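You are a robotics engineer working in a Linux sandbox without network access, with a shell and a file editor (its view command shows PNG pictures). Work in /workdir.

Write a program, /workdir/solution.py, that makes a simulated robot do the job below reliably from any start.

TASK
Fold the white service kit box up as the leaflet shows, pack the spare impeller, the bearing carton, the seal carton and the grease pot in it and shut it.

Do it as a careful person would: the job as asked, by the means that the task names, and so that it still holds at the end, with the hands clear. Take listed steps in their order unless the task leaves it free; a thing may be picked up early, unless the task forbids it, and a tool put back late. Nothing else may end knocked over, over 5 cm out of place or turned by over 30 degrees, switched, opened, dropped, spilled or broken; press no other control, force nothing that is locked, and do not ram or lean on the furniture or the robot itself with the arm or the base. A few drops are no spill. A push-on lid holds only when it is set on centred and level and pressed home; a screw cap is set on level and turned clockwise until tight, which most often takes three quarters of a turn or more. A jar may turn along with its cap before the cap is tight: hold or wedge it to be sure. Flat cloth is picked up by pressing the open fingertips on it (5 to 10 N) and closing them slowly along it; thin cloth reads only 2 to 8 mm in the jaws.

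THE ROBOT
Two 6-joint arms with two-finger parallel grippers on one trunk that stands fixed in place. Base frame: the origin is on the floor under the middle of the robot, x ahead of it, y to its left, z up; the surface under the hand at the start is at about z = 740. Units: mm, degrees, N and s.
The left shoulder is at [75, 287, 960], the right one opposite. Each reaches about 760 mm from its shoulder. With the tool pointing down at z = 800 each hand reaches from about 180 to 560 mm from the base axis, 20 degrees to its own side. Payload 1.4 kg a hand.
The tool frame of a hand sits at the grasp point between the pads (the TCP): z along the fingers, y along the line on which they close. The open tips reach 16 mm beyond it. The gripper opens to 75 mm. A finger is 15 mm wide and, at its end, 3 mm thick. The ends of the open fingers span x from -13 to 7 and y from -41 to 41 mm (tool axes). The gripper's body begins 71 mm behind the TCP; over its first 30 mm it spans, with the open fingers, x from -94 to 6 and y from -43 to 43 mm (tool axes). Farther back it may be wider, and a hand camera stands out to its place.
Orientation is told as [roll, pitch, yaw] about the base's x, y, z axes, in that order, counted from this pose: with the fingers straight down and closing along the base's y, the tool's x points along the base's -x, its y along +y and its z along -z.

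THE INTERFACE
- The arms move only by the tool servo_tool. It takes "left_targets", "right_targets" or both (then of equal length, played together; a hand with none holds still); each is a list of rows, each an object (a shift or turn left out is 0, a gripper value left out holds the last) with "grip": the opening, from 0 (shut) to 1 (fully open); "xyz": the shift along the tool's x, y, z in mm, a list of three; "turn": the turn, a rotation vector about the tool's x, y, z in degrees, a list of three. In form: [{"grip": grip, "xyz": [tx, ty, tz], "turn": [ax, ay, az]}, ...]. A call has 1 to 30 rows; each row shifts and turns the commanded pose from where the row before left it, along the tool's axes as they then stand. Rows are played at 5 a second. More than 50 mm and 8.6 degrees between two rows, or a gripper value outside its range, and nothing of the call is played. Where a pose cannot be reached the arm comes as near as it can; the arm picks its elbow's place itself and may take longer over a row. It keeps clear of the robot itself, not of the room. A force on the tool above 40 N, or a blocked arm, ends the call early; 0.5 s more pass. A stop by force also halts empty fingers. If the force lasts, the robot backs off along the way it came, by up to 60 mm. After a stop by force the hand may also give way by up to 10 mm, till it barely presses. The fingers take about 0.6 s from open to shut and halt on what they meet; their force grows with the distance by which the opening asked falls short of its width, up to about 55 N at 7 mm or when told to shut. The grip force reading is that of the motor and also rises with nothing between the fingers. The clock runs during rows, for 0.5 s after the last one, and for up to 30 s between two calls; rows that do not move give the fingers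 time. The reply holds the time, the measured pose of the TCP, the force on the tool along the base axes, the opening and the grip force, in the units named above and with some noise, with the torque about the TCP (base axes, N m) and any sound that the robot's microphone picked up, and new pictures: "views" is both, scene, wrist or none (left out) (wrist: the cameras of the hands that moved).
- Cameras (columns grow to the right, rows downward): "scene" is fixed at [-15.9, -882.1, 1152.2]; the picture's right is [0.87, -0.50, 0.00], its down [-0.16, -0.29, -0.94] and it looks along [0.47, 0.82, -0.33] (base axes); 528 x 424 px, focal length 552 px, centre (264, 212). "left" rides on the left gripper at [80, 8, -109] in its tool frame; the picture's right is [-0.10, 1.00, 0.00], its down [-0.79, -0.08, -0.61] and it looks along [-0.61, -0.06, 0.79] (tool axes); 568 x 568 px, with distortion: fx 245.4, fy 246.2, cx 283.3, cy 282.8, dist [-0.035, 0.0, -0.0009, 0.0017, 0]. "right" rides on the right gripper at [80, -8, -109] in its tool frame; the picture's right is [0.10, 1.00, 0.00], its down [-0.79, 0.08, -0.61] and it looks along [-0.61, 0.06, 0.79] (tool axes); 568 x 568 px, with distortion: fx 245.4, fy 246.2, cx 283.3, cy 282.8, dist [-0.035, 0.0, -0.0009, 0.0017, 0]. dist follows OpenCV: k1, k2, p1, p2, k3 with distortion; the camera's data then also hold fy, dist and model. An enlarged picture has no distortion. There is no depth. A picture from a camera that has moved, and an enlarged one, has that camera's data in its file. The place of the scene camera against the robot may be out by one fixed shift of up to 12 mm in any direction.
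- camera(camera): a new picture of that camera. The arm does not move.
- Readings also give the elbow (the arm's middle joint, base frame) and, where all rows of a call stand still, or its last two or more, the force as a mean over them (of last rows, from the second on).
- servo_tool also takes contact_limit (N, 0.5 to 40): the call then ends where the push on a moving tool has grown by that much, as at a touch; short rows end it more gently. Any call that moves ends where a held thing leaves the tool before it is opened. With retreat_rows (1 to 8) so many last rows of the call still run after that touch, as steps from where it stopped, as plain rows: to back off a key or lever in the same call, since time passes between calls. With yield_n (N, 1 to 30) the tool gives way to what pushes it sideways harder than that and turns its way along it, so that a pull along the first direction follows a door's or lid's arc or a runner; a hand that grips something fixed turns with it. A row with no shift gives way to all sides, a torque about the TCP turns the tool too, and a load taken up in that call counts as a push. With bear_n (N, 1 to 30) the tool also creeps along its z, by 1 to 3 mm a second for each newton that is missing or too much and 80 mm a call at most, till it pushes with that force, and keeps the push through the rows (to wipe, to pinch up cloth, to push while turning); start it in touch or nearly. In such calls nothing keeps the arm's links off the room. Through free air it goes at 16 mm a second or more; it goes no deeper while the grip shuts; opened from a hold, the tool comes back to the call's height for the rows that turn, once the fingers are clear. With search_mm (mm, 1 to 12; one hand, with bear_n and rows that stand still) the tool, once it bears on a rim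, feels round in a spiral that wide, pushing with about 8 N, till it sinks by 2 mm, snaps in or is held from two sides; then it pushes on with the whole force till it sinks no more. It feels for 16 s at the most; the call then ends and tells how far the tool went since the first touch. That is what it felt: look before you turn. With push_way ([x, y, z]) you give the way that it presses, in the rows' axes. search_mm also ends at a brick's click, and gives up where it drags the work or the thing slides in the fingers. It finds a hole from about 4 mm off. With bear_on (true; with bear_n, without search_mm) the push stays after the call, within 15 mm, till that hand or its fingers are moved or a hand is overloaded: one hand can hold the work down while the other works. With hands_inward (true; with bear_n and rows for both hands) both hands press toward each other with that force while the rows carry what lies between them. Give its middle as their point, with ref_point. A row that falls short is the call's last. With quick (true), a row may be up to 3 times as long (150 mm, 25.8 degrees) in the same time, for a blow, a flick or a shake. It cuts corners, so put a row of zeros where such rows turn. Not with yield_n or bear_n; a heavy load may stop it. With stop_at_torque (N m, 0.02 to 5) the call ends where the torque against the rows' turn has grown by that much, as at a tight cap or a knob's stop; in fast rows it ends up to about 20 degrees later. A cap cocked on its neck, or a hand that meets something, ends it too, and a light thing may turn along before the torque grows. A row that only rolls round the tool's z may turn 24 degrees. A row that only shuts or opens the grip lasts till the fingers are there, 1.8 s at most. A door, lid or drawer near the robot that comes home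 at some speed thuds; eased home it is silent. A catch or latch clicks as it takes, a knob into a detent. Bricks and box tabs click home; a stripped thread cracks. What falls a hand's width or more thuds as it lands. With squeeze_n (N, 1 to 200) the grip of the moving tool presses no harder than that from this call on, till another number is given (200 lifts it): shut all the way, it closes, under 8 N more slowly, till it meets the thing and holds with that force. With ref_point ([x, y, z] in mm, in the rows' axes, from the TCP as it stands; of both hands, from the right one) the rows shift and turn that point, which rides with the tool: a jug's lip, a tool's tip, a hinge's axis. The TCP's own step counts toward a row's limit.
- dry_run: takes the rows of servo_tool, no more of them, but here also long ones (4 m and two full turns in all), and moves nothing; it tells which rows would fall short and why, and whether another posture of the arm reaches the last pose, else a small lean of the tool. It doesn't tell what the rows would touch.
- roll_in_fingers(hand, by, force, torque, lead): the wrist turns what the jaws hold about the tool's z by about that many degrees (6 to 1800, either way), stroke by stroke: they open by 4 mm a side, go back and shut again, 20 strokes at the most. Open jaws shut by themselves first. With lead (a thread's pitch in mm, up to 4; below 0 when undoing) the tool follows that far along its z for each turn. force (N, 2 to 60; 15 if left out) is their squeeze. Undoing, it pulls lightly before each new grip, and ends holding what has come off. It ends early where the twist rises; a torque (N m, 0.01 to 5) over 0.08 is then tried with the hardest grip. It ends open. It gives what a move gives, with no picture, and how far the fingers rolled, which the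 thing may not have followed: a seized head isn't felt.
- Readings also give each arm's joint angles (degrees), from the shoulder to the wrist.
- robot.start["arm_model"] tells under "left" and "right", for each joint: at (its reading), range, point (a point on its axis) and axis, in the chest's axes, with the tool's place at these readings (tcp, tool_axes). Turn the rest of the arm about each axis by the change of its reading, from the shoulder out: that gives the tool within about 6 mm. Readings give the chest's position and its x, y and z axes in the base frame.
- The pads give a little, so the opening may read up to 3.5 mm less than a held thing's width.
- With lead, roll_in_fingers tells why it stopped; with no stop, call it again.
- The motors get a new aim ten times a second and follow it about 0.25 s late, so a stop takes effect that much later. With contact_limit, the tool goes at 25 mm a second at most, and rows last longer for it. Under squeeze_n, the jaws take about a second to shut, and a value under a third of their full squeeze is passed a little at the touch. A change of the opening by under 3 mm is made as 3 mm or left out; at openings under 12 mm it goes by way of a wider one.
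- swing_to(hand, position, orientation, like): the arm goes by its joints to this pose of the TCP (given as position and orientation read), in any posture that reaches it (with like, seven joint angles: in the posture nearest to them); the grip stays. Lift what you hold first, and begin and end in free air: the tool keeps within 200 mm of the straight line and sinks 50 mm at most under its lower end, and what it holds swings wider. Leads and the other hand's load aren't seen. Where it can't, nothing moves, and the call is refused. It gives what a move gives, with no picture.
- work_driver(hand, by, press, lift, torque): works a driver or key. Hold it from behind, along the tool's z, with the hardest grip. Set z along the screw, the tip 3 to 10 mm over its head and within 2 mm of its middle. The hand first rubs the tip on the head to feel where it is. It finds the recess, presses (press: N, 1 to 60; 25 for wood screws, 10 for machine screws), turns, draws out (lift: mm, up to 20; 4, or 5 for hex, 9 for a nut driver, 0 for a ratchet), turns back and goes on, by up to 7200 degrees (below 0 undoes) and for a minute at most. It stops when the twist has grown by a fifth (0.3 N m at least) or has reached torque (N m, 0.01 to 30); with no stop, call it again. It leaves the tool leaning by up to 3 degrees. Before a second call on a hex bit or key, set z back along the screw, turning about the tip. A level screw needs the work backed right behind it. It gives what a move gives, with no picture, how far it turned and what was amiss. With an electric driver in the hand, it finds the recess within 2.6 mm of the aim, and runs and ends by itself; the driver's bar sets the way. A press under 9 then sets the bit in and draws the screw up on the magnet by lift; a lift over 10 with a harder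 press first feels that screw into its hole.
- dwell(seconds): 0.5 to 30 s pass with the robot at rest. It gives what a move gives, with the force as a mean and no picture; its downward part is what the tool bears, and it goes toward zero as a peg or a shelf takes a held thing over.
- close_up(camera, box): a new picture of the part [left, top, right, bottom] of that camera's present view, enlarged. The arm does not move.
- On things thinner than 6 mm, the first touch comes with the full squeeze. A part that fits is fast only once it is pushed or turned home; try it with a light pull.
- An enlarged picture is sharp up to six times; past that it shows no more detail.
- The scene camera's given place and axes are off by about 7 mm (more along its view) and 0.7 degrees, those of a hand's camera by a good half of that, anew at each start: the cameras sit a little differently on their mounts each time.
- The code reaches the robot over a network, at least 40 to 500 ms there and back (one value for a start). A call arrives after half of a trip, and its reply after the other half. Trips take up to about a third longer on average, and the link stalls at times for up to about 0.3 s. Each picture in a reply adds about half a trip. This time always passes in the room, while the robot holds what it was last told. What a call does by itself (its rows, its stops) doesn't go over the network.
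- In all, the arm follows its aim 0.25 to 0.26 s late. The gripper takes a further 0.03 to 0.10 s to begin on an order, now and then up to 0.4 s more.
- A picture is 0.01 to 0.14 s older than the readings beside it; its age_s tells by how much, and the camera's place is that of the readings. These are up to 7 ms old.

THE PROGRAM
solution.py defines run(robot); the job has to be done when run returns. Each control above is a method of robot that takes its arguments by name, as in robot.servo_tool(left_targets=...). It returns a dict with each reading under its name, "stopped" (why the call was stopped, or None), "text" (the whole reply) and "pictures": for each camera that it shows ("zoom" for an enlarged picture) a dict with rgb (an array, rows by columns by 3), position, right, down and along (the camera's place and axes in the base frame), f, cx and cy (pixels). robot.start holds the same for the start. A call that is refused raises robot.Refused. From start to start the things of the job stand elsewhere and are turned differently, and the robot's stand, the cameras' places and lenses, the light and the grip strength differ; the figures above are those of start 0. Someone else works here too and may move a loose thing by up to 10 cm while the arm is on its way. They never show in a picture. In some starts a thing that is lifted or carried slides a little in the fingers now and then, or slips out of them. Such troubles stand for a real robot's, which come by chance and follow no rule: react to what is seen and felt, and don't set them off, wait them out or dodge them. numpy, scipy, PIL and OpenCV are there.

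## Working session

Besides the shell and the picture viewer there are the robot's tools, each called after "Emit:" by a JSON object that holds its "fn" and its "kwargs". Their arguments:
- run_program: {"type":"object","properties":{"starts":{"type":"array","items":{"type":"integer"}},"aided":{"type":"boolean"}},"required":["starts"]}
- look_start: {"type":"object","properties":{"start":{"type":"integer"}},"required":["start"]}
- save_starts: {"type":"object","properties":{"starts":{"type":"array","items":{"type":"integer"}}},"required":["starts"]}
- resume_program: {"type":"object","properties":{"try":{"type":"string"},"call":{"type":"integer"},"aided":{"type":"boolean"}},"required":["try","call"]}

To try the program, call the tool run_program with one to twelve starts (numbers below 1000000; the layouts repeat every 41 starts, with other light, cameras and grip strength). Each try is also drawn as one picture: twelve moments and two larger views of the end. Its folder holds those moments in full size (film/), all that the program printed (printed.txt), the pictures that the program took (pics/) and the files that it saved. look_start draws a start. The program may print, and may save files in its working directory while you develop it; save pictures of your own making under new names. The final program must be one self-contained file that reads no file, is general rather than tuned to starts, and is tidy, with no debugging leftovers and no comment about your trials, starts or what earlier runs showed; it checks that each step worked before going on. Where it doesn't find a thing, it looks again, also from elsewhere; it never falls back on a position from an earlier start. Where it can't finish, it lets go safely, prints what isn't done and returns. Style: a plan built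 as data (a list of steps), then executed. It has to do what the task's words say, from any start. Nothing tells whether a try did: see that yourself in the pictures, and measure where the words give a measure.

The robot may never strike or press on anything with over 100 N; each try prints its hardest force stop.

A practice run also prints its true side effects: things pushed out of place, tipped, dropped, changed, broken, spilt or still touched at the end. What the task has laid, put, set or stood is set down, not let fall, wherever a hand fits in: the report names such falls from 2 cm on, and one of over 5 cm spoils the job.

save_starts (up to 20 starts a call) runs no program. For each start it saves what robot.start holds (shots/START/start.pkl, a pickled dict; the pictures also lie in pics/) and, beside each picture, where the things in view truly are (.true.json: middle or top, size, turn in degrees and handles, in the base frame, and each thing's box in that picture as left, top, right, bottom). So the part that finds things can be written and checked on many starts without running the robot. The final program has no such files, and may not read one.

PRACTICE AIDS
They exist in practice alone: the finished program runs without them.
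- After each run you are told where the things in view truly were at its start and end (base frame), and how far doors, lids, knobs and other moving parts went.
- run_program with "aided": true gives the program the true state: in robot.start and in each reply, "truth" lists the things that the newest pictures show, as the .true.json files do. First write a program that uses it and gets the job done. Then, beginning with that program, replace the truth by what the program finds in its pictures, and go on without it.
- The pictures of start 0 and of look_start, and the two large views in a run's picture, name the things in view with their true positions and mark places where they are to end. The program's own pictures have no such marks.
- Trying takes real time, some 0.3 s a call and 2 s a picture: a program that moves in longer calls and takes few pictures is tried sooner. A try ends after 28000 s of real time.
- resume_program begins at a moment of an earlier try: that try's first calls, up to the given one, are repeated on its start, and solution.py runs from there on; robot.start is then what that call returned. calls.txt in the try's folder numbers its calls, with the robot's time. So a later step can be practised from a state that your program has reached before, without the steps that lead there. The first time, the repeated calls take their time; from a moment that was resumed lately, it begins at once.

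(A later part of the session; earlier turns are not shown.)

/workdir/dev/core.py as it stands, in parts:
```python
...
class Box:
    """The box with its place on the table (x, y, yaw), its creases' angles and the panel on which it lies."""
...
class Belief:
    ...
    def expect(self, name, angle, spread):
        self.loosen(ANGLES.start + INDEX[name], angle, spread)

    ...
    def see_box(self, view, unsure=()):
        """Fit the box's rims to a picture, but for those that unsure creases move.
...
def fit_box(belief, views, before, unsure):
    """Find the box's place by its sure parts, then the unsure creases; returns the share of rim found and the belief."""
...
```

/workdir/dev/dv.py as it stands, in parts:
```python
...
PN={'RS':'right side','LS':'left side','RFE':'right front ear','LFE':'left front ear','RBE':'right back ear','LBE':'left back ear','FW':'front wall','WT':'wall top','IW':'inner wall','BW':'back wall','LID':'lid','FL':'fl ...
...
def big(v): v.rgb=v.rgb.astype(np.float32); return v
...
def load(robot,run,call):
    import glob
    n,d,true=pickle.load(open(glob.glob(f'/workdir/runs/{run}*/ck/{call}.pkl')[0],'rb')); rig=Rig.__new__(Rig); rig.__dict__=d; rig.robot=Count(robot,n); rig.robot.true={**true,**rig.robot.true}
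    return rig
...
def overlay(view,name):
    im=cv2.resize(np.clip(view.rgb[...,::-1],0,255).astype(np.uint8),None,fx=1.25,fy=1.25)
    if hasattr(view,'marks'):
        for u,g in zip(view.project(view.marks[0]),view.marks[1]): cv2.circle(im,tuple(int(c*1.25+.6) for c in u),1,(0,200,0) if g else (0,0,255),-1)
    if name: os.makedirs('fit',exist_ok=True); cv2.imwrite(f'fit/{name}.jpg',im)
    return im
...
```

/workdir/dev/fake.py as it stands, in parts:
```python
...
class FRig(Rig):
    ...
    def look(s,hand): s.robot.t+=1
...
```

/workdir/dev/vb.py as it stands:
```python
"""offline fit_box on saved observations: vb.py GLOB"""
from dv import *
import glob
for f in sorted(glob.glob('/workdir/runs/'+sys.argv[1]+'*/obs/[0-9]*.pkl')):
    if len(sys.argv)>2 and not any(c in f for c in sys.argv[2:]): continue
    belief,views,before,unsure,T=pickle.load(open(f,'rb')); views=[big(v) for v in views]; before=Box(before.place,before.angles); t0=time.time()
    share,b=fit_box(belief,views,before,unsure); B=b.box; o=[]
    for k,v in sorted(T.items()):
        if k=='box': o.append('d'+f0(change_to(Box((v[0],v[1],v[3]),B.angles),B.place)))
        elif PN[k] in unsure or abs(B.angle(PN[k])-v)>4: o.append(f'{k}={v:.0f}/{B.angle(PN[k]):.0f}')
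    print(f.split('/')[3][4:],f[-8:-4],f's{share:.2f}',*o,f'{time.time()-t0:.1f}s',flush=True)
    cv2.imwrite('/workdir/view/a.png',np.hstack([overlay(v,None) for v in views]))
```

Emit:
{"fn": "run_program", "kwargs": {"starts": [0,2,10,19,32,13], "aided": true}}

```text
start 0: the program ran to its end; ended at 650 s after 330 calls; force stops 0; side effects: none; picture: runs/078_start0/film.png
truly, at the start (base frame, mm): white service kit box middle [428.0, 18.0, 741.0], turned -175.0 degrees; spare impeller middle [639.0, 179.0, 749.0], turned 109.0 degrees; white service kit box inside top [428.0, 16.0, 743.0], turned -175.0 degrees; bearing carton middle [424.0, 270.0, 748.0], turned -92.0 degrees; seal carton middle [508.0, -498.0, 749.0], turned -111.0 degrees; grease pot middle [302.0, -366.0, 749.0], turned -155.0 degrees; white service kit box right lid wing middle [334.0, -213.0, 741.0], turned to 0.0 degrees (shut 90.0, open 0.0); white service kit box lid middle [446.0, -201.0, 741.0], turned to 0.0 degrees (shut 90.0, open 0.0); white service kit box lid flap middle [454.0, -303.0, 741.0], turned to 0.0 degrees (shut 90.0, open 0.0); white service kit box right back ear middle [315.0, -104.0, 741.0], turned to 0.0 degrees (shut 90.0, open 0.0); white service kit box right front ear middle [297.0, 120.0, 741.0], turned to -0.0 degrees (shut 90.0, open 0.0); white service kit box back wall middle [437.0, -94.0, 741.0], turned to -0.0 degrees (shut 90.0, open 0.0); white service kit box right side middle [306.0, 8.0, 741.0], turned to 0.0 degrees (shut 90.0, open 0.0); white service kit box left lid wing middle [557.0, -195.0, 741.0], turned to 0.0 degrees (shut 90.0, open 0.0); white service kit box front wall middle [419.0, 130.0, 741.0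], turned to -0.0 degrees (shut 90.0, open 0.0); white service kit box wall top middle [416.0, 158.0, 741.0], turned to -0.0 degrees (shut 90.0, open 0.0)
truly, at the end (base frame, mm): white service kit box middle [390.0, 24.0, 742.0], turned -179.0 degrees; spare impeller middle [358.0, 466.0, 749.0], turned -132.0 degrees; white service kit box inside top [390.0, 23.0, 743.0], turned -179.0 degrees; bearing carton middle [431.0, 394.0, 748.0], turned -59.0 degrees; seal carton middle [508.0, -498.0, 749.0], turned -111.0 degrees; grease pot middle [365.0, -451.0, 749.0], turned -154.0 degrees; white service kit box lid flap middle [395.0, -297.0, 742.0], turned to 0.1 degrees (shut 90.0, open 0.0); white service kit box right lid wing middle [282.0, -200.0, 742.0], turned to 0.2 degrees (shut 90.0, open 0.0); white service kit box right front ear middle [285.0, 135.0, 767.0], turned to -9.3 degrees (shut 90.0, open 0.0); white service kit box inner wall middle [387.0, 194.0, 742.0], turned to -0.0 degrees (shut 90.0, open 0.0); white service kit box lid middle [393.0, -195.0, 741.0], turned to 0.0 degrees (shut 90.0, open 0.0); white service kit box wall top middle [388.0, 166.0, 742.0], turned to 0.3 degrees (shut 90.0, open 0.0); white service kit box right back ear middle [289.0, -89.0, 767.0], turned to -9.3 degrees (shut 90.0, open 0.0); white service kit box front wall middle [388.0, 137.0, 742.0], turned to 0.1 degrees (shut 90.0, open 0.0); white service kit box left front ear middle [459.0, 108.0, 770.0], turned to 90.5 degrees (shut 90.0, open 0.0); white service kit box left lid wing middle [505.0, -196.0, 742.0], turned to 0.1 degrees (shut 90.0, open 0.0)
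truly, parts that move: white service kit box right lid wing turns from 90 (shut) to 0 (open) degrees: 0 at the start, 0 to 0.2 on the way, 0.2 at the end; white service kit box lid turns from 90 (shut) to 0 (open) degrees: 0 at the start, -0.2 to 0.1 on the way, 0 at the end; white service kit box lid flap turns from 90 (shut) to 0 (open) degrees: 0 at the start, 0 to 0.2 on the way, 0.1 at the end; white service kit box right back ear turns from 90 (shut) to 0 (open) degrees: 0 at the start, -22.5 to 0.1 on the way, -9.3 at the end; white service kit box right front ear turns from 90 (shut) to 0 (open) degrees: -0 at the start, -22.5 to -0 on the way, -9.3 at the end; white service kit box back wall turns from 90 (shut) to 0 (open) degrees: -0 at the start, -0.1 to 0.2 on the way, -0 at the end; white service kit box right side turns from 90 (shut) to 0 (open) degrees: 0 at the start, 0 to 144.3 on the way, 85.9 at the end; white service kit box left lid wing turns from 90 (shut) to 0 (open) degrees: 0 at the start, 0 to 0.1 on the way, 0.1 at the end

start 2: the program ran to its end; ended at 1114 s after 608 calls; force stops 0; side effects: none; picture: runs/078_start2/film.png
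truly, at the start (base frame, mm): white service kit box middle [347.0, -36.0, 741.0], turned -4.0 degrees; spare impeller middle [278.0, 384.0, 749.0], turned 178.0 degrees; white service kit box inside top [348.0, -34.0, 743.0], turned -4.0 degrees; bearing carton middle [529.0, 403.0, 748.0], turned 71.0 degrees; seal carton middle [370.0, -483.0, 749.0], turned 127.0 degrees; grease pot middle [576.0, -304.0, 749.0], turned -108.0 degrees; white service kit box back wall middle [355.0, 76.0, 741.0], turned to -0.0 degrees (shut 90.0, open 0.0); white service kit box lid middle [363.0, 183.0, 741.0], turned to 0.0 degrees (shut 90.0, open 0.0); white service kit box left back ear middle [234.0, 84.0, 741.0], turned to 0.0 degrees (shut 90.0, open 0.0); white service kit box left lid wing middle [251.0, 194.0, 741.0], turned to 0.0 degrees (shut 90.0, open 0.0); white service kit box right lid wing middle [475.0, 178.0, 741.0], turned to 0.0 degrees (shut 90.0, open 0.0); white service kit box left side middle [226.0, -28.0, 741.0], turned to 0.0 degrees (shut 90.0, open 0.0); white service kit box right back ear middle [477.0, 67.0, 741.0], turned to 0.0 degrees (shut 90.0, open 0.0); white service kit box lid flap middle [370.0, 285.0, 741.0], turned to 0.0 degrees (shut 90.0, open 0.0); white service kit box right side middle [469.0, -45.0, 741.0], turned to 0.0 degrees (shut 90.0, open 0.0); white service kit box front wall middle [340.0, -148.0, 741.0], turned to -0.0 degrees (shut 90.0, open 0.0)
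truly, at the end (base frame, mm): white service kit box middle [382.0, -25.0, 741.0], turned -1.0 degrees; spare impeller middle [372.0, 442.0, 749.0], turned 88.0 degrees; white service kit box inside top [382.0, -23.0, 743.0], turned -1.0 degrees; bearing carton middle [529.0, 403.0, 748.0], turned 71.0 degrees; seal carton middle [370.0, -483.0, 749.0], turned 127.0 degrees; grease pot middle [466.0, -430.0, 749.0], turned -138.0 degrees; white service kit box lid flap middle [386.0, 292.0, 788.0], turned to 0.0 degrees (shut 90.0, open 0.0); white service kit box left lid wing middle [273.0, 197.0, 769.0], turned to 0.1 degrees (shut 90.0, open 0.0); white service kit box lid middle [385.0, 192.0, 768.0], turned to -1.0 degrees (shut 90.0, open 0.0); white service kit box wall top middle [381.0, -108.0, 793.0], turned to 81.0 degrees (shut 90.0, open 0.0); white service kit box front wall middle [381.0, -111.0, 767.0], turned to 89.5 degrees (shut 90.0, open 0.0); white service kit box inner wall middle [381.0, -104.0, 768.0], turned to 98.1 degrees (shut 90.0, open 0.0); white service kit box right lid wing middle [497.0, 194.0, 769.0], turned to 0.1 degrees (shut 90.0, open 0.0); white service kit box left back ear middle [315.0, 60.0, 767.0], turned to 89.2 degrees (shut 90.0, open 0.0); white service kit box back wall middle [384.0, 87.0, 747.0], turned to 12.1 degrees (shut 90.0, open 0.0); white service kit box left side middle [285.0, -23.0, 767.0], turned to 89.7 degrees (shut 90.0, open 0.0)
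truly, parts that move: white service kit box back wall turns from 90 (shut) to 0 (open) degrees: -0 at the start, -0.7 to 54.6 on the way, 12.1 at the end; white service kit box lid turns from 90 (shut) to 0 (open) degrees: 0 at the start, -1 to 2 on the way, -1 at the end; white service kit box left back ear turns from 90 (shut) to 0 (open) degrees: 0 at the start, -20.1 to 153.9 on the way, 89.2 at the end; white service kit box left lid wing turns from 90 (shut) to 0 (open) degrees: 0 at the start, 0 to 0.1 on the way, 0.1 at the end; white service kit box right lid wing turns from 90 (shut) to 0 (open) degrees: 0 at the start, 0 to 0.2 on the way, 0.1 at the end; white service kit box left side turns from 90 (shut) to 0 (open) degrees: 0 at the start, 0 to 143.4 on the way, 89.7 at the end; white service kit box right back ear turns from 90 (shut) to 0 (open) degrees: 0 at the start, -12.7 to 154 on the way, 89.2 at the end; white service kit box lid flap turns from 90 (shut) to 0 (open) degrees: 0 at the start, 0 to 0.1 on the way, 0 at the end

start 10: the program ran to its end; ended at 448 s after 219 calls; force stops 1, the hardest at 40 N; side effects: none; picture: runs/078_start10/film.png
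truly, at the start (base frame, mm): white service kit box middle [537.0, 98.0, 741.0], turned -170.0 degrees; spare impeller middle [498.0, 389.0, 749.0], turned -104.0 degrees; white service kit box inside top [537.0, 96.0, 743.0], turned -170.0 degrees; bearing carton middle [607.0, 359.0, 748.0], turned 131.0 degrees; seal carton middle [410.0, -272.0, 749.0], turned 172.0 degrees; grease pot middle [481.0, -371.0, 749.0], turned -26.0 degrees; white service kit box right front ear middle [397.0, 188.0, 741.0], turned to -0.0 degrees (shut 90.0, open 0.0); white service kit box right side middle [416.0, 77.0, 741.0], turned to 0.0 degrees (shut 90.0, open 0.0); white service kit box wall top middle [513.0, 237.0, 741.0], turned to -0.0 degrees (shut 90.0, open 0.0); white service kit box front wall middle [518.0, 208.0, 741.0], turned to -0.0 degrees (shut 90.0, open 0.0); white service kit box inner wall middle [508.0, 265.0, 741.0], turned to -0.0 degrees (shut 90.0, open 0.0); white service kit box right back ear middle [436.0, -33.0, 741.0], turned to 0.0 degrees (shut 90.0, open 0.0); white service kit box right lid wing middle [464.0, -141.0, 741.0], turned to 0.0 degrees (shut 90.0, open 0.0); white service kit box left front ear middle [638.0, 229.0, 741.0], turned to -0.0 degrees (shut 90.0, open 0.0); white service kit box back wall middle [556.0, -13.0, 741.0], turned to -0.0 degrees (shut 90.0, open 0.0); white service kit box left side middle [657.0, 119.0, 741.0], turned to 0.0 degrees (shut 90.0, open 0.0)
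truly, at the end (base frame, mm): white service kit box middle [359.0, 40.0, 742.0], turned -174.0 degrees; spare impeller middle [498.0, 389.0, 749.0], turned -104.0 degrees; white service kit box inside top [359.0, 38.0, 743.0], turned -174.0 degrees; bearing carton middle [347.0, 462.0, 748.0], turned -179.0 degrees; seal carton middle [355.0, -444.0, 749.0], turned 0.0 degrees; grease pot middle [473.0, -426.0, 749.0], turned 126.0 degrees; white service kit box inner wall middle [340.0, 208.0, 742.0], turned to -0.0 degrees (shut 90.0, open 0.0); white service kit box right lid wing middle [273.0, -194.0, 742.0], turned to 0.3 degrees (shut 90.0, open 0.0); white service kit box lid flap middle [395.0, -280.0, 742.0], turned to 0.3 degrees (shut 90.0, open 0.0); white service kit box wall top middle [344.0, 180.0, 742.0], turned to 0.6 degrees (shut 90.0, open 0.0); white service kit box front wall middle [347.0, 152.0, 742.0], turned to -0.0 degrees (shut 90.0, open 0.0); white service kit box lid middle [384.0, -178.0, 742.0], turned to -0.1 degrees (shut 90.0, open 0.0); white service kit box right front ear middle [226.0, 138.0, 742.0], turned to 0.1 degrees (shut 90.0, open 0.0); white service kit box left front ear middle [446.0, 163.0, 767.0], turned to -0.8 degrees (shut 90.0, open 0.0); white service kit box right back ear middle [250.0, -85.0, 742.0], turned to 0.1 degrees (shut 90.0, open 0.0); white service kit box back wall middle [372.0, -72.0, 742.0], turned to 0.1 degrees (shut 90.0, open 0.0)
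truly, parts that move: white service kit box right front ear turns from 90 (shut) to 0 (open) degrees: -0 at the start, -0 to 0.1 on the way, 0.1 at the end; white service kit box right side turns from 90 (shut) to 0 (open) degrees: 0 at the start, 0 to 0.1 on the way, 0.1 at the end; white service kit box wall top turns from 90 (shut) to 0 (open) degrees: -0 at the start, -0 to 0.6 on the way, 0.6 at the end; white service kit box front wall turns from 90 (shut) to 0 (open) degrees: -0 at the start, -0.1 to 0.1 on the way, -0 at the end; white service kit box inner wall turns from 90 (shut) to 0 (open) degrees: -0 at the start, -0 to -0 on the way, -0 at the end; white service kit box right back ear turns from 90 (shut) to 0 (open) degrees: 0 at the start, 0 to 0.1 on the way, 0.1 at the end; white service kit box right lid wing turns from 90 (shut) to 0 (open) degrees: 0 at the start, 0 to 0.3 on the way, 0.3 at the end; white service kit box left front ear turns from 90 (shut) to 0 (open) degrees: -0 at the start, -11.1 to 0.2 on the way, -0.8 at the end

start 19: the program ran to its end; ended at 356 s after 177 calls; force stops 0; side effects: none; picture: runs/078_start19/film.png
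truly, at the start (base frame, mm): white service kit box middle [507.0, 74.0, 741.0], turned -171.0 degrees; spare impeller middle [546.0, 373.0, 749.0], turned -80.0 degrees; white service kit box inside top [507.0, 73.0, 743.0], turned -171.0 degrees; bearing carton middle [683.0, 306.0, 748.0], turned 131.0 degrees; seal carton middle [603.0, -396.0, 749.0], turned 13.0 degrees; grease pot middle [607.0, -314.0, 749.0], turned 91.0 degrees; white service kit box inner wall middle [481.0, 242.0, 741.0], turned to -0.0 degrees (shut 90.0, open 0.0); white service kit box lid flap middle [557.0, -244.0, 741.0], turned to 0.0 degrees (shut 90.0, open 0.0); white service kit box right lid wing middle [432.0, -163.0, 741.0], turned to 0.0 degrees (shut 90.0, open 0.0); white service kit box wall top middle [485.0, 214.0, 741.0], turned to -0.0 degrees (shut 90.0, open 0.0); white service kit box right front ear middle [369.0, 166.0, 741.0], turned to -0.0 degrees (shut 90.0, open 0.0); white service kit box front wall middle [490.0, 185.0, 741.0], turned to -0.0 degrees (shut 90.0, open 0.0)
truly, at the end (base frame, mm): white service kit box middle [381.0, 49.0, 742.0], turned -179.0 degrees; spare impeller middle [546.0, 373.0, 749.0], turned -80.0 degrees; white service kit box inside top [381.0, 47.0, 743.0], turned -179.0 degrees; bearing carton middle [403.0, 439.0, 748.0], turned 61.0 degrees; seal carton middle [603.0, -396.0, 749.0], turned 13.0 degrees; grease pot middle [394.0, -492.0, 749.0], turned 60.0 degrees; white service kit box lid flap middle [387.0, -273.0, 742.0], turned to 0.5 degrees (shut 90.0, open 0.0); white service kit box right lid wing middle [273.0, -176.0, 742.0], turned to 0.2 degrees (shut 90.0, open 0.0); white service kit box inner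 wall middle [378.0, 218.0, 742.0], turned to -0.0 degrees (shut 90.0, open 0.0); white service kit box right front ear middle [257.0, 159.0, 742.0], turned to 0.0 degrees (shut 90.0, open 0.0); white service kit box wall top middle [378.0, 190.0, 742.0], turned to 0.6 degrees (shut 90.0, open 0.0); white service kit box lid middle [385.0, -171.0, 741.0], turned to 0.0 degrees (shut 90.0, open 0.0); white service kit box front wall middle [379.0, 161.0, 742.0], turned to -0.0 degrees (shut 90.0, open 0.0); white service kit box right back ear middle [261.0, -65.0, 742.0], turned to 0.0 degrees (shut 90.0, open 0.0); white service kit box left lid wing middle [497.0, -172.0, 742.0], turned to 0.2 degrees (shut 90.0, open 0.0); white service kit box back wall middle [383.0, -64.0, 742.0], turned to -0.1 degrees (shut 90.0, open 0.0)
truly, parts that move: white service kit box inner wall turns from 90 (shut) to 0 (open) degrees: -0 at the start, -0 to -0 on the way, -0 at the end; white service kit box lid flap turns from 90 (shut) to 0 (open) degrees: 0 at the start, 0 to 0.5 on the way, 0.5 at the end; white service kit box right lid wing turns from 90 (shut) to 0 (open) degrees: 0 at the start, 0 to 0.2 on the way, 0.2 at the end; white service kit box wall top turns from 90 (shut) to 0 (open) degrees: -0 at the start, -0 to 0.6 on the way, 0.6 at the end; white service kit box right front ear turns from 90 (shut) to 0 (open) degrees: -0 at the start, -0 to 0.1 on the way, 0 at the end; white service kit box front wall turns from 90 (shut) to 0 (open) degrees: -0 at the start, -0 to 0.1 on the way, -0 at the end; white service kit box left front ear turns from 90 (shut) to 0 (open) degrees: -0 at the start, -0 to 0.2 on the way, 0.2 at the end; white service kit box right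 side turns from 90 (shut) to 0 (open) degrees: 0 at the start, 0 to 0 on the way, 0 at the end

start 32: the program ran to its end; ended at 587 s after 296 calls; force stops 0; side effects: none; picture: runs/078_start32/film.png
truly, at the start (base frame, mm): white service kit box middle [359.0, -86.0, 741.0], turned 10.0 degrees; spare impeller middle [505.0, 233.0, 749.0], turned 146.0 degrees; white service kit box inside top [359.0, -84.0, 743.0], turned 10.0 degrees; bearing carton middle [475.0, 395.0, 748.0], turned 79.0 degrees; seal carton middle [357.0, -470.0, 749.0], turned 140.0 degrees; grease pot middle [283.0, -484.0, 749.0], turned -81.0 degrees; white service kit box lid middle [321.0, 130.0, 741.0], turned to 0.0 degrees (shut 90.0, open 0.0); white service kit box back wall middle [340.0, 25.0, 741.0], turned to -0.0 degrees (shut 90.0, open 0.0); white service kit box right lid wing middle [430.0, 153.0, 741.0], turned to 0.0 degrees (shut 90.0, open 0.0); white service kit box left lid wing middle [210.0, 114.0, 741.0], turned to 0.0 degrees (shut 90.0, open 0.0); white service kit box lid flap middle [303.0, 231.0, 741.0], turned to 0.0 degrees (shut 90.0, open 0.0); white service kit box right back ear middle [460.0, 46.0, 741.0], turned to 0.0 degrees (shut 90.0, open 0.0); white service kit box left back ear middle [220.0, 3.0, 741.0], turned to 0.0 degrees (shut 90.0, open 0.0); white service kit box left front ear middle [259.0, -218.0, 741.0], turned to -0.0 degrees (shut 90.0, open 0.0); white service kit box left side middle [239.0, -107.0, 741.0], turned to 0.0 degrees (shut 90.0, open 0.0); white service kit box front wall middle [379.0, -196.0, 741.0], turned to -0.0 degrees (shut 90.0, open 0.0)
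truly, at the end (base frame, mm): white service kit box middle [388.0, -35.0, 742.0], turned 6.0 degrees; spare impeller middle [356.0, 416.0, 749.0], turned 175.0 degrees; white service kit box inside top [388.0, -34.0, 743.0], turned 6.0 degrees; bearing carton middle [404.0, 513.0, 748.0], turned -31.0 degrees; seal carton middle [357.0, -470.0, 749.0], turned 140.0 degrees; grease pot middle [283.0, -484.0, 749.0], turned -81.0 degrees; white service kit box lid flap middle [355.0, 285.0, 742.0], turned to 0.1 degrees (shut 90.0, open 0.0); white service kit box left lid wing middle [254.0, 175.0, 742.0], turned to 0.2 degrees (shut 90.0, open 0.0); white service kit box lid middle [366.0, 183.0, 741.0], turned to 0.2 degrees (shut 90.0, open 0.0); white service kit box left front ear middle [278.0, -160.0, 742.0], turned to 0.2 degrees (shut 90.0, open 0.0); white service kit box inner wall middle [406.0, -204.0, 742.0], turned to -0.0 degrees (shut 90.0, open 0.0); white service kit box wall top middle [403.0, -176.0, 742.0], turned to 0.4 degrees (shut 90.0, open 0.0); white service kit box front wall middle [400.0, -147.0, 742.0], turned to 0.0 degrees (shut 90.0, open 0.0); white service kit box right lid wing middle [477.0, 198.0, 742.0], turned to 0.2 degrees (shut 90.0, open 0.0); white service kit box back wall middle [377.0, 76.0, 742.0], turned to -0.3 degrees (shut 90.0, open 0.0); white service kit box right front ear middle [502.0, -136.0, 767.0], turned to -9.3 degrees (shut 90.0, open 0.0)
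truly, parts that move: white service kit box lid turns from 90 (shut) to 0 (open) degrees: 0 at the start, 0 to 0.2 on the way, 0.2 at the end; white service kit box back wall turns from 90 (shut) to 0 (open) degrees: -0 at the start, -0.4 to 0.1 on the way, -0.3 at the end; white service kit box right lid wing turns from 90 (shut) to 0 (open) degrees: 0 at the start, 0 to 0.2 on the way, 0.2 at the end; white service kit box left lid wing turns from 90 (shut) to 0 (open) degrees: 0 at the start, 0 to 0.2 on the way, 0.2 at the end; white service kit box lid flap turns from 90 (shut) to 0 (open) degrees: 0 at the start, 0 to 0.1 on the way, 0.1 at the end; white service kit box right back ear turns from 90 (shut) to 0 (open) degrees: 0 at the start, -22.5 to 0 on the way, -9.3 at the end; white service kit box left back ear turns from 90 (shut) to 0 (open) degrees: 0 at the start, 0 to 0.2 on the way, 0.2 at the end; white service kit box left front ear turns from 90 (shut) to 0 (open) degrees: -0 at the start, -0 to 0.2 on the way, 0.2 at the end

start 13: the program ran to its end; ended at 1139 s after 610 calls; force stops 0; side effects: none; picture: runs/078_start13/film.png
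truly, at the start (base frame, mm): white service kit box middle [442.0, -117.0, 741.0], turned 173.0 degrees; spare impeller middle [489.0, 325.0, 749.0], turned -179.0 degrees; white service kit box inside top [442.0, -118.0, 743.0], turned 173.0 degrees; bearing carton middle [645.0, 295.0, 748.0], turned -127.0 degrees; seal carton middle [534.0, -567.0, 749.0], turned 35.0 degrees; grease pot middle [685.0, -310.0, 749.0], turned -161.0 degrees; white service kit box right front ear middle [334.0, 9.0, 741.0], turned to -0.0 degrees (shut 90.0, open 0.0); white service kit box inner wall middle [461.0, 52.0, 741.0], turned to -0.0 degrees (shut 90.0, open 0.0); white service kit box wall top middle [458.0, 24.0, 741.0], turned to -0.0 degrees (shut 90.0, open 0.0); white service kit box right back ear middle [308.0, -213.0, 741.0], turned to 0.0 degrees (shut 90.0, open 0.0); white service kit box front wall middle [455.0, -5.0, 741.0], turned to -0.0 degrees (shut 90.0, open 0.0); white service kit box right lid wing middle [305.0, -325.0, 741.0], turned to 0.0 degrees (shut 90.0, open 0.0); white service kit box back wall middle [429.0, -228.0, 741.0], turned to -0.0 degrees (shut 90.0, open 0.0); white service kit box right side middle [320.0, -102.0, 741.0], turned to 0.0 degrees (shut 90.0, open 0.0); white service kit box lid middle [416.0, -334.0, 741.0], turned to 0.0 degrees (shut 90.0, open 0.0); white service kit box lid flap middle [404.0, -436.0, 741.0], turned to 0.0 degrees (shut 90.0, open 0.0)
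truly, at the end (base frame, mm): white service kit box middle [395.0, 15.0, 741.0], turned 178.0 degrees; spare impeller middle [489.0, 325.0, 749.0], turned -179.0 degrees; white service kit box inside top [395.0, 14.0, 743.0], turned 178.0 degrees; bearing carton middle [645.0, 295.0, 748.0], turned -127.0 degrees; seal carton middle [534.0, -567.0, 749.0], turned 35.0 degrees; grease pot middle [685.0, -310.0, 749.0], turned -161.0 degrees; white service kit box lid flap middle [382.0, -306.0, 742.0], turned to 0.2 degrees (shut 90.0, open 0.0); white service kit box right lid wing middle [274.0, -203.0, 742.0], turned to 0.1 degrees (shut 90.0, open 0.0); white service kit box lid middle [386.0, -204.0, 742.0], turned to -0.1 degrees (shut 90.0, open 0.0); white service kit box wall top middle [398.0, 99.0, 793.0], turned to 85.9 degrees (shut 90.0, open 0.0); white service kit box front wall middle [398.0, 102.0, 767.0], turned to 89.4 degrees (shut 90.0, open 0.0); white service kit box inner wall middle [398.0, 95.0, 768.0], turned to 93.3 degrees (shut 90.0, open 0.0); white service kit box right back ear middle [323.0, -65.0, 767.0], turned to 90.9 degrees (shut 90.0, open 0.0); white service kit box left lid wing middle [498.0, -211.0, 742.0], turned to 0.2 degrees (shut 90.0, open 0.0); white service kit box left front ear middle [465.0, 96.0, 768.0], turned to 89.6 degrees (shut 90.0, open 0.0); white service kit box back wall middle [390.0, -97.0, 742.0], turned to 0.1 degrees (shut 90.0, open 0.0)
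truly, parts that move: white service kit box right front ear turns from 90 (shut) to 0 (open) degrees: -0 at the start, -18.6 to 154.8 on the way, 89.6 at the end; white service kit box inner wall turns from 90 (shut) to 0 (open) degrees: -0 at the start, -0.9 to 111.5 on the way, 93.3 at the end; white service kit box wall top turns from 90 (shut) to 0 (open) degrees: -0 at the start, -1.3 to 97.5 on the way, 85.9 at the end; white service kit box right back ear turns from 90 (shut) to 0 (open) degrees: 0 at the start, -18.6 to 154.8 on the way, 90.9 at the end; white service kit box front wall turns from 90 (shut) to 0 (open) degrees: -0 at the start, -0.2 to 91.3 on the way, 89.4 at the end; white service kit box right lid wing turns from 90 (shut) to 0 (open) degrees: 0 at the start, 0 to 0.2 on the way, 0.1 at the end; white service kit box back wall turns from 90 (shut) to 0 (open) degrees: -0 at the start, -0.8 to 0.7 on the way, 0.1 at the end; white service kit box right side turns from 90 (shut) to 0 (open) degrees: 0 at the start, 0 to 142.8 on the way, 89 at the end
```

```bash
cd /workdir; dev/sm 078 130 | grep -v "ITEM" | sed -E 's/ s0\.[789][0-9]//'; cat /tmp/f1.txt | cut -c1-330
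```

```text
== 078_start0
SURVEY 31 t66 184 624,-120,-14 d-2,1,-1 imp-11,-7 bea-8,-6 sea-12,6 gre-2,6
84 t174 @368,40,-178 d-1,2,-0
103 t217 LS=0 @366,42,-177 d-2,2,0
123 t261 LS=13 @366,42,-176 d-2,2,-1
fold far side up: 153 t320 LBE=-1 LFE=-1 LS=84 @365,42,-176 d-2,2,-0
lift near side: 165 t338 @417,31,-180 d-1,1,-0
181 t370 RS=11 @420,31,-180 d-2,1,-0
fold near side up: 211 t429 RBE=-1/-9 RFE=-1/-6 RS=84/66 @424,30,-178 d-2,2,-0
241 t484 RBE=-9 RFE=-9/-6 RS=86/66 @424,30,-178 d-2,2,-0
fold left front ear in: 263 t504 s0.60 @391,24,-180 d-2,1,0
290 t555 s0.56 LFE=90 LS=84 @390,24,-179 d-2,2,-0
fold right front ear i: SAYS 292 fold right front ear in: box is not where it was
300 t583 RFE=-9/6 RS=86/74 @390,24,-179 d-2,2,-0
SAYS 302 fold right front ear in: box is not where it was
310 t605 RFE=-9/6 RS=86/74 @390,24,-179 d-2,2,-0
SAYS 312 fold right front ear in: box is not where it was
320 t627 RFE=-9/6 RS=86/74 @390,24,-179 d-2,2,-0
SAYS 322 fold right front ear in: box is not where it was
330 t650 RFE=-9/6 RS=86/74 @390,24,-179 d-2,2,-0
FAILED 5 fold right front ear in
== 078_start10
SURVEY 32 t69 236 744,140,14 d8,1,-1 imp6,-5 bea1,-11 sea6,8 gre3,7
SAYS 70 lift far side: a finger landed on grease pot
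79 t158 LS=0 @537,98,-170 d8,4,-1
ODD 93 stopped in row 2 (right hand): force on tool passed its limit at 40 N (the readings are from after stop); commanded pose is
SAYS 93 lift far side: stopped in row 2 (right hand): force on tool passed its limit at 40 N (the readings are from after stop); c
103 t200 LS=0 @537,98,-170 d8,4,-1
115 t229 @451,69,-171 d8,4,0
127 t258 @364,41,-174 d8,4,0
139 t283 @364,39,-175 d7,4,-0
159 t326 LS=8 @362,40,-174 d7,4,-0
fold far side up: 189 t387 LBE=-1 LFE=-1 LS=83 @359,40,-174 d8,4,0
SAYS 191 fold far side up: box is not where it was
199 t407 LBE=-1 LFE=-1 LS=83 @359,40,-174 d9,4,0
SAYS 201 fold far side up: box is not where it was
209 t427 LBE=-1 LFE=-1 LS=83 @359,40,-174 d9,4,0
SAYS 211 fold far side up: box is not where it was
219 t447 LBE=-1 LFE=-1 LS=83 @359,40,-174 d8,4,0
FAILED 1 fold far side up
== 078_start13
SURVEY 32 t72 276 752,60,-4 d-6,5,1 imp-17,-1 bea-25,-7 sea-2,11 gre-9,6
lift far side: 45 t106 @377,48,179 d-9,3,1
65 t155 LS=9 @377,48,179 d-10,3,1
fold far side up: 77 t184 @372,34,174 d-10,4,1
SAYS 80 fold far side up: box is not where it was
88 t208 LBE=0 LFE=0 LS=9 @372,34,174 d-9,4,1
100 t238 @370,-7,-180 d-9,3,1
132 t307 LBE=-1 LFE=-1 LS=83 @367,-8,-178 d-10,4,1
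144 t328 @379,35,179 d-10,3,1
174 t385 LBE=-9 LFE=-9/-13 LS=86 @378,35,179 d-9,3,1
lift near side: 186 t406 LFE=-9/-13 @427,31,179 d-10,4,1
202 t438 LFE=-9/-13 RS=10 @429,31,179 d-10,4,1
fold near side up: 242 t500 s0.66 LFE=-9/-13 RBE=-1/-9 RFE=-1/-9 RS=84/66 @430,31,180 d-10,5,0
282 t566 s0.69 LFE=-9/-13 RBE=-7/-9 RFE=-7 RS=85/66 @431,31,180 d-11,5,1
fold left front ear in: 304 t597 s0.58 LFE=-9/-13 @397,21,179 d-10,5,1
331 t650 s0.58 LFE=86 LS=86 @396,21,-180 d-10,4,1
fold right front ear i: 348 t707 RFE=91/-2 RS=85/48 @396,21,180 d-10,3,1
fold left back ear in: 375 t755 s0.63 LBE=90 LS=82 @393,20,179 d-9,4,1
fold right back ear in: 402 t812 s0.67 RBE=91/12 RS=86/52 @393,20,179 d-10,4,1
lift front wall: 438 t868 s0.64 FW=5 IW=-1 WT=-1/-3 @393,20,179 d-10,4,1
475 t929 s0.65 FW=17 IW=0/-2 WT=0/4 @394,17,178 d-9,3,1
roll front wall into i: SOUND 500 ['heard: click, click']
518 t1002 s0.61 FW=89 IW=93/126 LS=89 RS=89/79 WT=86/49 @395,15,178 d-11,5,1
lift back wall: SAYS 520 lift back wall: box is not where it was
538 t1030 s0.11 BW=0/22 LID=-0 @395,15,178 d-11,5,1
SAYS 538 lift back wall: box can't be made out
SAYS 543 lift back wall: box is not where it was
561 t1062 s0.24 BW=0/22 LID=-0 @395,15,178 d-11,5,1
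SAYS 561 lift back wall: box can't be made out
SAYS 566 lift back wall: box is not where it was
584 t1093 s0.22 BW=0/22 LID=-0 @395,15,178 d-11,5,1
SAYS 584 lift back wall: box can't be made out
SAYS 589 lift back wall: box is not where it was
607 t1125 s0.20 BW=0/22 LID=-0 @395,15,178 d-11,5,1
SAYS 607 lift back wall: box can't be made out
FAILED 10 lift back wall
== 078_start19
SURVEY 32 t62 332 740,-120,-2 d0,-8,-1 imp2,-9 bea-11,-18 sea-15,-4 gre-15,-2
72 t151 @441,43,-176 d0,-6,-1
84 t176 @378,5,177 d-1,-5,-1
96 t200 @380,7,175 d-1,-5,-1
SAYS 96 lift far side: arms can't do that together where box lies
103 t206 LS=0 @380,7,175 d0,-5,-1
123 t254 LS=0 @380,7,175 d-1,-5,-1
144 t305 LS=0 @377,7,173 d-1,-5,-1
156 t330 @381,49,-179 d-1,-5,-1
SAYS 156 lift far side: arms can't do that together where box lies
163 t338 LS=0 @381,49,-179 d0,-5,-1
SAYS 163 lift far side: arms can't do that together where box lies
170 t346 LS=0 @381,49,-179 d-1,-5,-1
SAYS 170 lift far side: arms can't do that together where box lies
177 t356 LS=0 @381,49,-179 d-2,-5,-1
FAILED 0 lift far side
== 078_start2
SURVEY 31 t71 176 656,110,-10 d-9,-1,0 imp-10,-4 bea-17,-7 sea-10,11 gre-16,8
55 t127 @381,-38,-3 d-9,1,0
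75 t172 RS=7 @380,-39,-3 d-10,1,-0
94 t216 RS=11 @380,-39,-3 d-9,1,-0
fold far side up: 124 t278 RBE=-1 RFE=-1 RS=83 @377,-38,-5 d-10,1,1
150 t324 @427,-34,0 d-10,1,0
166 t357 LS=6 @434,-33,0 d-10,1,1
182 t389 LS=12 @439,-32,1 d-10,0,-0
fold near side up: 212 t449 LBE=-8/-10 LFE=-8 LS=85/66 @440,-33,0 d-10,1,0
fold right front ear i: 234 t471 s0.65 @401,-26,1 d-10,1,-0
261 t524 s0.63 RFE=90 RS=84 @401,-26,1 d-10,0,-0
fold left front ear in: 288 t579 s0.69 LFE=91/84 LS=85/70 @401,-26,1 d-10,1,0
fold right back ear in: 315 t633 s0.63 RBE=90/88 RS=84 @400,-26,1 d-10,1,1
fold left back ear in: 338 t690 LBE=90/0 LS=85/76 @400,-25,1 d-10,1,0
lift front wall: 377 t745 s0.65 FW=16 IW=0 WT=-0 @400,-25,1 d-10,0,0
roll front wall into i: 409 t819 FW=13 IW=0 LS=85/82 RS=84 WT=-0 @401,-25,1 d-11,0,0
441 t885 FW=13 IW=0/3 LS=85/82 RS=84 WT=-0 @401,-25,1 d-10,0,0
SOUND 467 ['heard: click, click']
483 t953 s0.66 FW=90 IW=98/126 LS=89/81 RS=89 WT=81/50 @401,-24,1 d-11,0,0
lift back wall: ODD 498 None ['right hand out of reach, approached as far as arm can: row 3 (row 3: arm would meet other arm; short by 5.0 mm and 
SAYS 498 lift back wall: a move fell short
ODD 501 None ['right hand out of reach, approached as far as arm can: row 5 (row 5: arm would meet other arm; short by 8.0 mm and 
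518 t1010 s0.22 BW=12 LID=-1 @401,-23,1 d-10,0,0
fold back wall up: 540 t1039 s0.54 @382,-25,-1 d-11,0,0
SAYS 540 fold back wall up: no free way for left arm
557 t1054 s0.05 BW=12 LID=-1 @382,-25,-1 d-10,0,0
SAYS 557 fold back wall up: no free way for left arm
574 t1071 s0.07 BW=12 LID=-1 @382,-25,-1 d-10,1,0
SAYS 574 fold back wall up: no free way for left arm
591 t1088 s0.07 BW=12 LID=-1 @382,-25,-1 d-10,1,0
SAYS 591 fold back wall up: no free way for left arm
608 t1106 s0.07 BW=12 LID=-1 @382,-25,-1 d-10,1,0
FAILED 11 fold back wall up
== 078_start32
SURVEY 33 t80 136 532,-150,14 d-16,1,1 imp-21,-1 bea-23,-7 sea-13,10 gre-15,4
lift far side: ODD 50 None ['left hand out of reach, approached as far as arm can: row 9 (row 9: arm would meet other arm; short by 4.0 mm and 0.
SAYS 50 lift far side: a move fell short
ODD 51 None ['left hand out of reach, approached as far as arm can: row 1 (row 1: arm would meet other arm; short by 15.0 mm and 3
ODD 52 None ['left hand out of reach, approached as far as arm can: row 1 (row 1: arm would meet other arm; short by 13.0 mm and 2
60 t141 RS=9 @359,-86,10 d-16,2,0
85 t204 @352,-147,22 d-15,1,0
115 t264 RBE=-1 RFE=-1/-4 RS=83 @351,-147,22 d-15,1,0
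127 t287 @371,-42,0 d-17,1,0
157 t343 RBE=-9 RFE=-9 RS=86 @370,-42,0 d-17,1,0
184 t395 @388,-35,6 d-17,1,0
ODD 189 None ["left hand out of reach, approached as far as arm can: row 4 (row 4: arm would meet robot's body; short by 6.0 mm an
SAYS 189 lift near side: a move fell short
198 t419 LS=0 @388,-35,6 d-16,1,0
ODD 203 None ["left hand out of reach, approached as far as arm can: row 4 (row 4: arm would meet robot's body; short by 5.0 mm an
SAYS 203 lift near side: a move fell short
212 t443 LS=0 @388,-35,6 d-17,1,0
ODD 217 None ["left hand out of reach, approached as far as arm can: row 4 (row 4: arm would meet robot's body; short by 4.0 mm an
SAYS 217 lift near side: a move fell short
226 t466 LS=0 @388,-35,6 d-17,1,0
ODD 231 None ["left hand out of reach, approached as far as arm can: row 4 (row 4: arm would meet robot's body; short by 9.0 mm an
SAYS 231 lift near side: a move fell short
240 t490 LS=0 @388,-35,6 d-17,1,0
ODD 245 None ["left hand out of reach, approached as far as arm can: row 4 (row 4: arm would meet robot's body; short by 6.0 mm an
SAYS 245 lift near side: a move fell short
254 t515 LS=0 @388,-35,6 d-16,1,0
ODD 259 None ["left hand out of reach, approached as far as arm can: row 4 (row 4: arm would meet robot's body; short by 5.0 mm an
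SAYS 259 lift near side: a move fell short
268 t538 LS=0 @388,-35,6 d-17,1,0
ODD 273 None ["left hand out of reach, approached as far as arm can: row 4 (row 4: arm would meet robot's body; short by 7.0 mm an
SAYS 273 lift near side: a move fell short
282 t562 LS=0 @388,-35,6 d-17,1,0
ODD 287 None ["left hand out of reach, approached as far as arm can: row 4 (row 4: arm would meet robot's body; short by 5.0 mm an
SAYS 287 lift near side: a move fell short
296 t586 LS=0 @388,-35,6 d-17,1,0
FAILED 2 lift near side
== 1 e164 L560,-10,8 @303,37,160 |0 set_a:sea set_a:gre drag:366,38,182 |1 drag:359,-1,180 |2 carry:408,35,180 |4 carry:385,25,180 |12 carry:403,30,140 |14 carry:382,20,184 sim1264 cpu17
== 3 e236 L724,0,-10 @457,82,128 |0 drag:363,34,185 |2 set_a:sea carry:420,35,180 |4 carry:385,25,180 |12 carry:415,30,140 |14 carry:382,20,184 |18 set_a:gre sim1234 cpu15
== 5 e184 L624,10,-10 @434,-55,-179 |0 set_a:imp set_a:gre drag:366,47,-180 |2 set_a:bea carry:420,35,-180 |4 carry:385,25,-180 |12 carry:415,30,-220 |14 carry:382,20,-176 sim1263 cpu15
== 7 e236 L716,-30,-20 @400,70,-151 |0 drag:369,35,-183 |2 carry:420,35,-180 |4 carry:385,25,-180 |12 carry:415,30,-220 |14 carry:382,20,-176 |16 set_a:bea |18 set_a:gre sim1239 cpu20
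== 9 e164 L572,100,-4 @279,80,161 |0 set_a:gre drag:381,34,182 |1 drag:358,38,180 |2 carry:420,35,180 |4 set_a:sea carry:385,25,180 |12 carry:415,30,140 |14 carry:382,20,184 sim1289 cpu18
== 11 e188 L660,-140,6 @368,-59,167 |0 set_a:imp set_a:bea set_a:gre drag:372,48,181 |2 carry:420,35,180 |4 carry:385,25,180 |12 carry:415,30,140 |14 carry:382,20,184 sim1263 cpu16
== 13 e288 L756,60,-4 @442,-117,173 |0 drag:365,54,181 |2 carry:420,35,180 |4 carry:385,25,180 |12 carry:415,30,140 |14 carry:382,20,184 |16 set_a:bea |18 set_a:gre sim1253 cpu16
== 15 e284 L740,180,-12 @496,25,146 |0 set_a:gre drag:360,39,183 drag:373,38,180 |2 carry:420,35,180 |4 carry:385,25,180 |12 carry:415,30,140 |14 carry:382,20,184 |15 set_a:imp |17 set_a:sea sim1308 cpu17
== 17 e288 L780,160,-8 @495,155,165 |0 set_a:gre drag:360,26,181 drag:373,39,180 |2 carry:420,35,180 |4 carry:385,25,180 |12 carry:415,30,140 |14 carry:382,20,184 |15 set_a:imp |17 SAYS the seal carton can't be reached FAILED sim1127 cpu16
== 19 e336 L736,-120,0 @507,74,-171 |0 set_a:gre drag:383,34,-173 drag:395,38,-173 SAYS the arms can't do that together where the box lies |1 drag:394,38,-181 |2 carry:461,35,-180 |4 carry:396,25,-180 |12 carry:415,30,-220 |14 carry:411,20,-176 |16 set_a:bea |17 set_a:sea sim1289 cpu17
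== 21 e240 L668,-130,-8 @455,115,178 |0 set_a:imp set_a:bea set_a:gre drag:364,30,180 |2 carry:420,35,180 |4 carry:385,25,180 |12 carry:415,30,140 |14 carry:382,20,184 sim1263 cpu17
== 23 e288 L768,110,12 @520,30,4 |0 set_a:bea set_a:gre drag:357,-45,-0 drag:373,-37,0 |2 carry:420,-35,0 |4 carry:385,-25,0 |12 carry:415,-30,40 |14 carry:382,-20,-4 sim1277 cpu18
== 25 e240 L736,-80,-4 @447,-72,179 |0 set_a:imp set_a:bea drag:364,49,180 |2 carry:420,35,180 |4 carry:385,25,180 |12 carry:415,30,140 |14 carry:382,20,184 |18 set_a:gre sim1266 cpu17
== 27 e152 L572,60,16 @363,-40,149 |0 set_a:bea set_a:gre drag:373,46,183 |1 drag:372,37,180 |2 carry:408,35,180 |4 carry:385,25,180 |12 carry:415,30,140 |14 carry:382,20,184 sim1265 cpu18
== 29 e236 L720,120,16 @434,29,15 |0 set_a:bea set_a:gre drag:366,-45,-2 |2 carry:420,-35,0 |4 carry:385,-25,0 |12 carry:415,-30,40 |14 carry:382,-20,-4 |15 set_a:imp |17 set_a:sea sim1299 cpu17
== 31 e188 L648,-100,-16 @380,-19,160 |0 set_a:imp drag:371,44,182 |2 carry:420,35,180 |4 carry:385,25,180 |12 carry:415,30,140 |14 carry:382,20,184 sim1202 cpu17
== 33 e236 L740,50,-2 @507,124,161 |0 set_a:bea set_a:sea drag:358,29,182 drag:373,39,180 |2 carry:420,35,180 |4 carry:385,25,180 |12 carry:415,30,140 |14 carry:382,20,184 sim1270 cpu17
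== 35 e240 L652,110,-4 @405,153,142 |0 set_a:bea set_a:sea set_a:gre drag:369,26,184 |2 carry:420,35,180 |4 carry:385,25,180 |12 carry:415,30,140 |14 carry:382,20,184 sim1266 cpu16
== 37 e152 L616,-90,6 @316,30,-170 |0 set_a:imp set_a:gre drag:378,39,-181 |2 carry:420,35,-180 |4 carry:385,25,-180 |12 carry:415,30,-220 |14 carry:382,20,-176 sim1250 cpu16
== 39 e188 L588,20,-4 @362,41,175 |2 set_a:sea carry:408,35,180 |4 carry:385,25,180 |12 carry:415,30,140 |14 carry:382,20,184 |16 set_a:bea sim1209 cpu15
```

```bash
cd /workdir
cat > dev/vt.py <<'EOF'
"""overlay of the TRUE shape on a saved observation: vt.py RUN_START CALL"""
from dv import *
import glob
def loadobs(f):
    belief,views,before,unsure,T=pickle.load(open(f,'rb')); return belief,[big(v) for v in views],Box(before.place,before.angles),unsure,T
def truebelief(belief,T):
    b=deepcopy(belief)
    for k,v in T.items():
        if k!='box': b.expect(PN[k],v,1)
    return b
if __name__=='__main__':
    belief,views,before,unsure,T=loadobs(glob.glob(f'/workdir/runs/{sys.argv[1]}/obs/{int(sys.argv[2]):04d}.pkl')[0]); b=truebelief(belief,T)
    print([b.see_box(v) for v in views],views[0].size)
    cv2.imwrite('/workdir/view/a.png',np.hstack([overlay(v,None) for v in views]))
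EOF
ls runs/078_start0/obs runs/078_start13/obs | tr '\n' ' '; cd dev; python3 vt.py 078_start0 241
```

```text
runs/078_start0/obs: 0084.pkl 0103.pkl 0123.pkl 0153.pkl 0165.pkl 0181.pkl 0211.pkl 0241.pkl 0253.pkl 0258.pkl 0263.pkl 0280.pkl 0285.pkl 0290.pkl 0300.pkl 0310.pkl 0320.pkl 0330.pkl item0036.pkl item0038.pkl item0048.pkl item0051.pkl item0053.pkl item0063.pkl item0065.pkl item0075.pkl  runs/078_start13/obs: 0045.pkl 0065.pkl 0077.pkl 0088.pkl 0100.pkl 0132.pkl 0144.pkl 0174.pkl 0186.pkl 0202.pkl 0232.pkl 0237.pkl 0242.pkl 0272.pkl 0277.pkl 0282.pkl 0294.pkl 0299.pkl 0304.pkl 0321.pkl 0326.pkl 0331.pkl 0348.pkl 0365.pkl 0370.pkl 0375.pkl 0392.pkl 0397.pkl 0402.pkl 0428.pkl 0433.pkl 0438.pkl 0465.pkl 0470.pkl 0475.pkl 0508.pkl 0513.pkl 0518.pkl 0528.pkl 0533.pkl 0538.pkl 0551.pkl 0556.pkl 0561.pkl 0574.pkl 0579.pkl 0584.pkl 0597.pkl 0602.pkl 0607.pkl [np.float64(0.5840978593272171), np.float64(0.5317220543806647)] [568 568]
```

View /workdir/view/a.png

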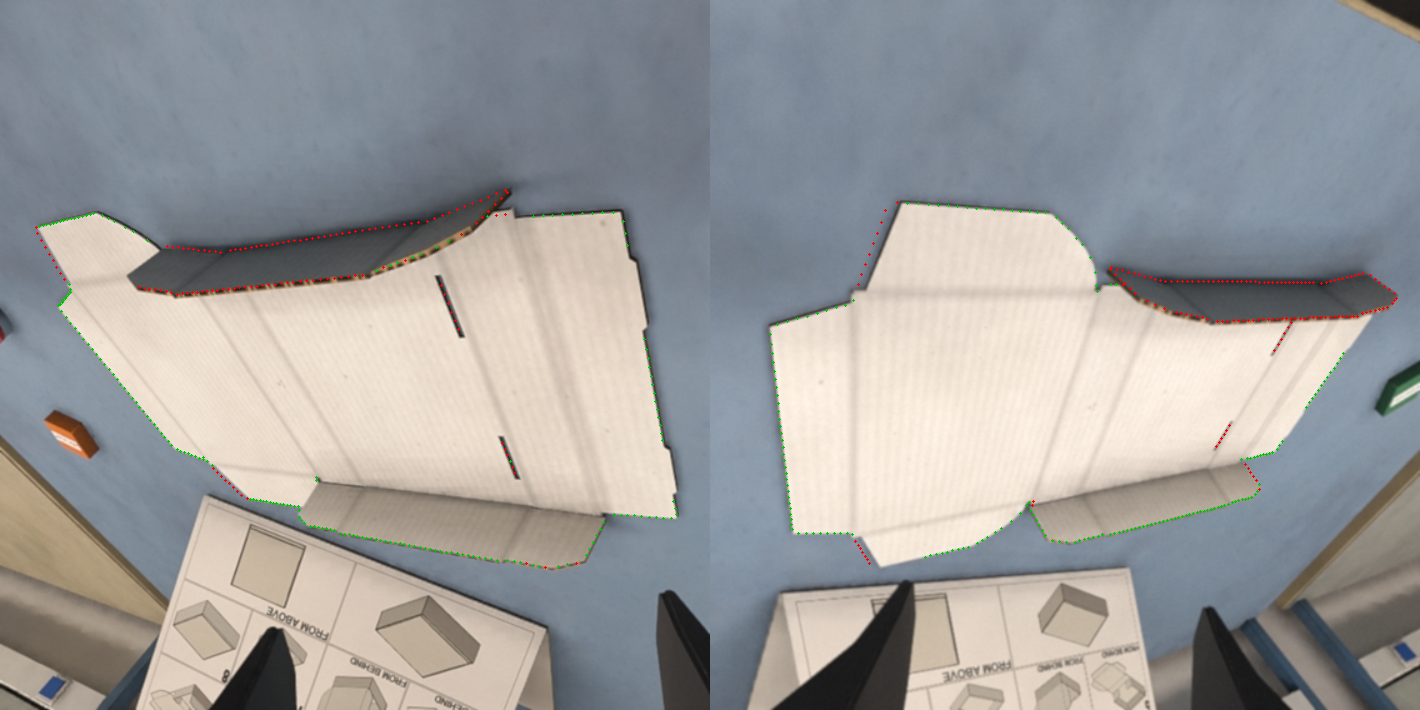

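```bash
cd /workdir/dev; python3 vt.py 078_start2 508; cp ../view/a.png /tmp/a1.png; python3 vt.py 078_start13 392; python3 -c "
import cv2,numpy as np
a=cv2.imread('/tmp/a1.png')[130:640]; b=cv2.imread('/workdir/view/a.png')[130:640]; cv2.imwrite('/workdir/view/a.png',np.vstack([a,b]))"
```

```text
[np.float64(0.5604395604395604), np.float64(0.5)] [568 568]
[np.float64(0.6029850746268657), np.float64(0.6644951140065146)] [568 568]
```

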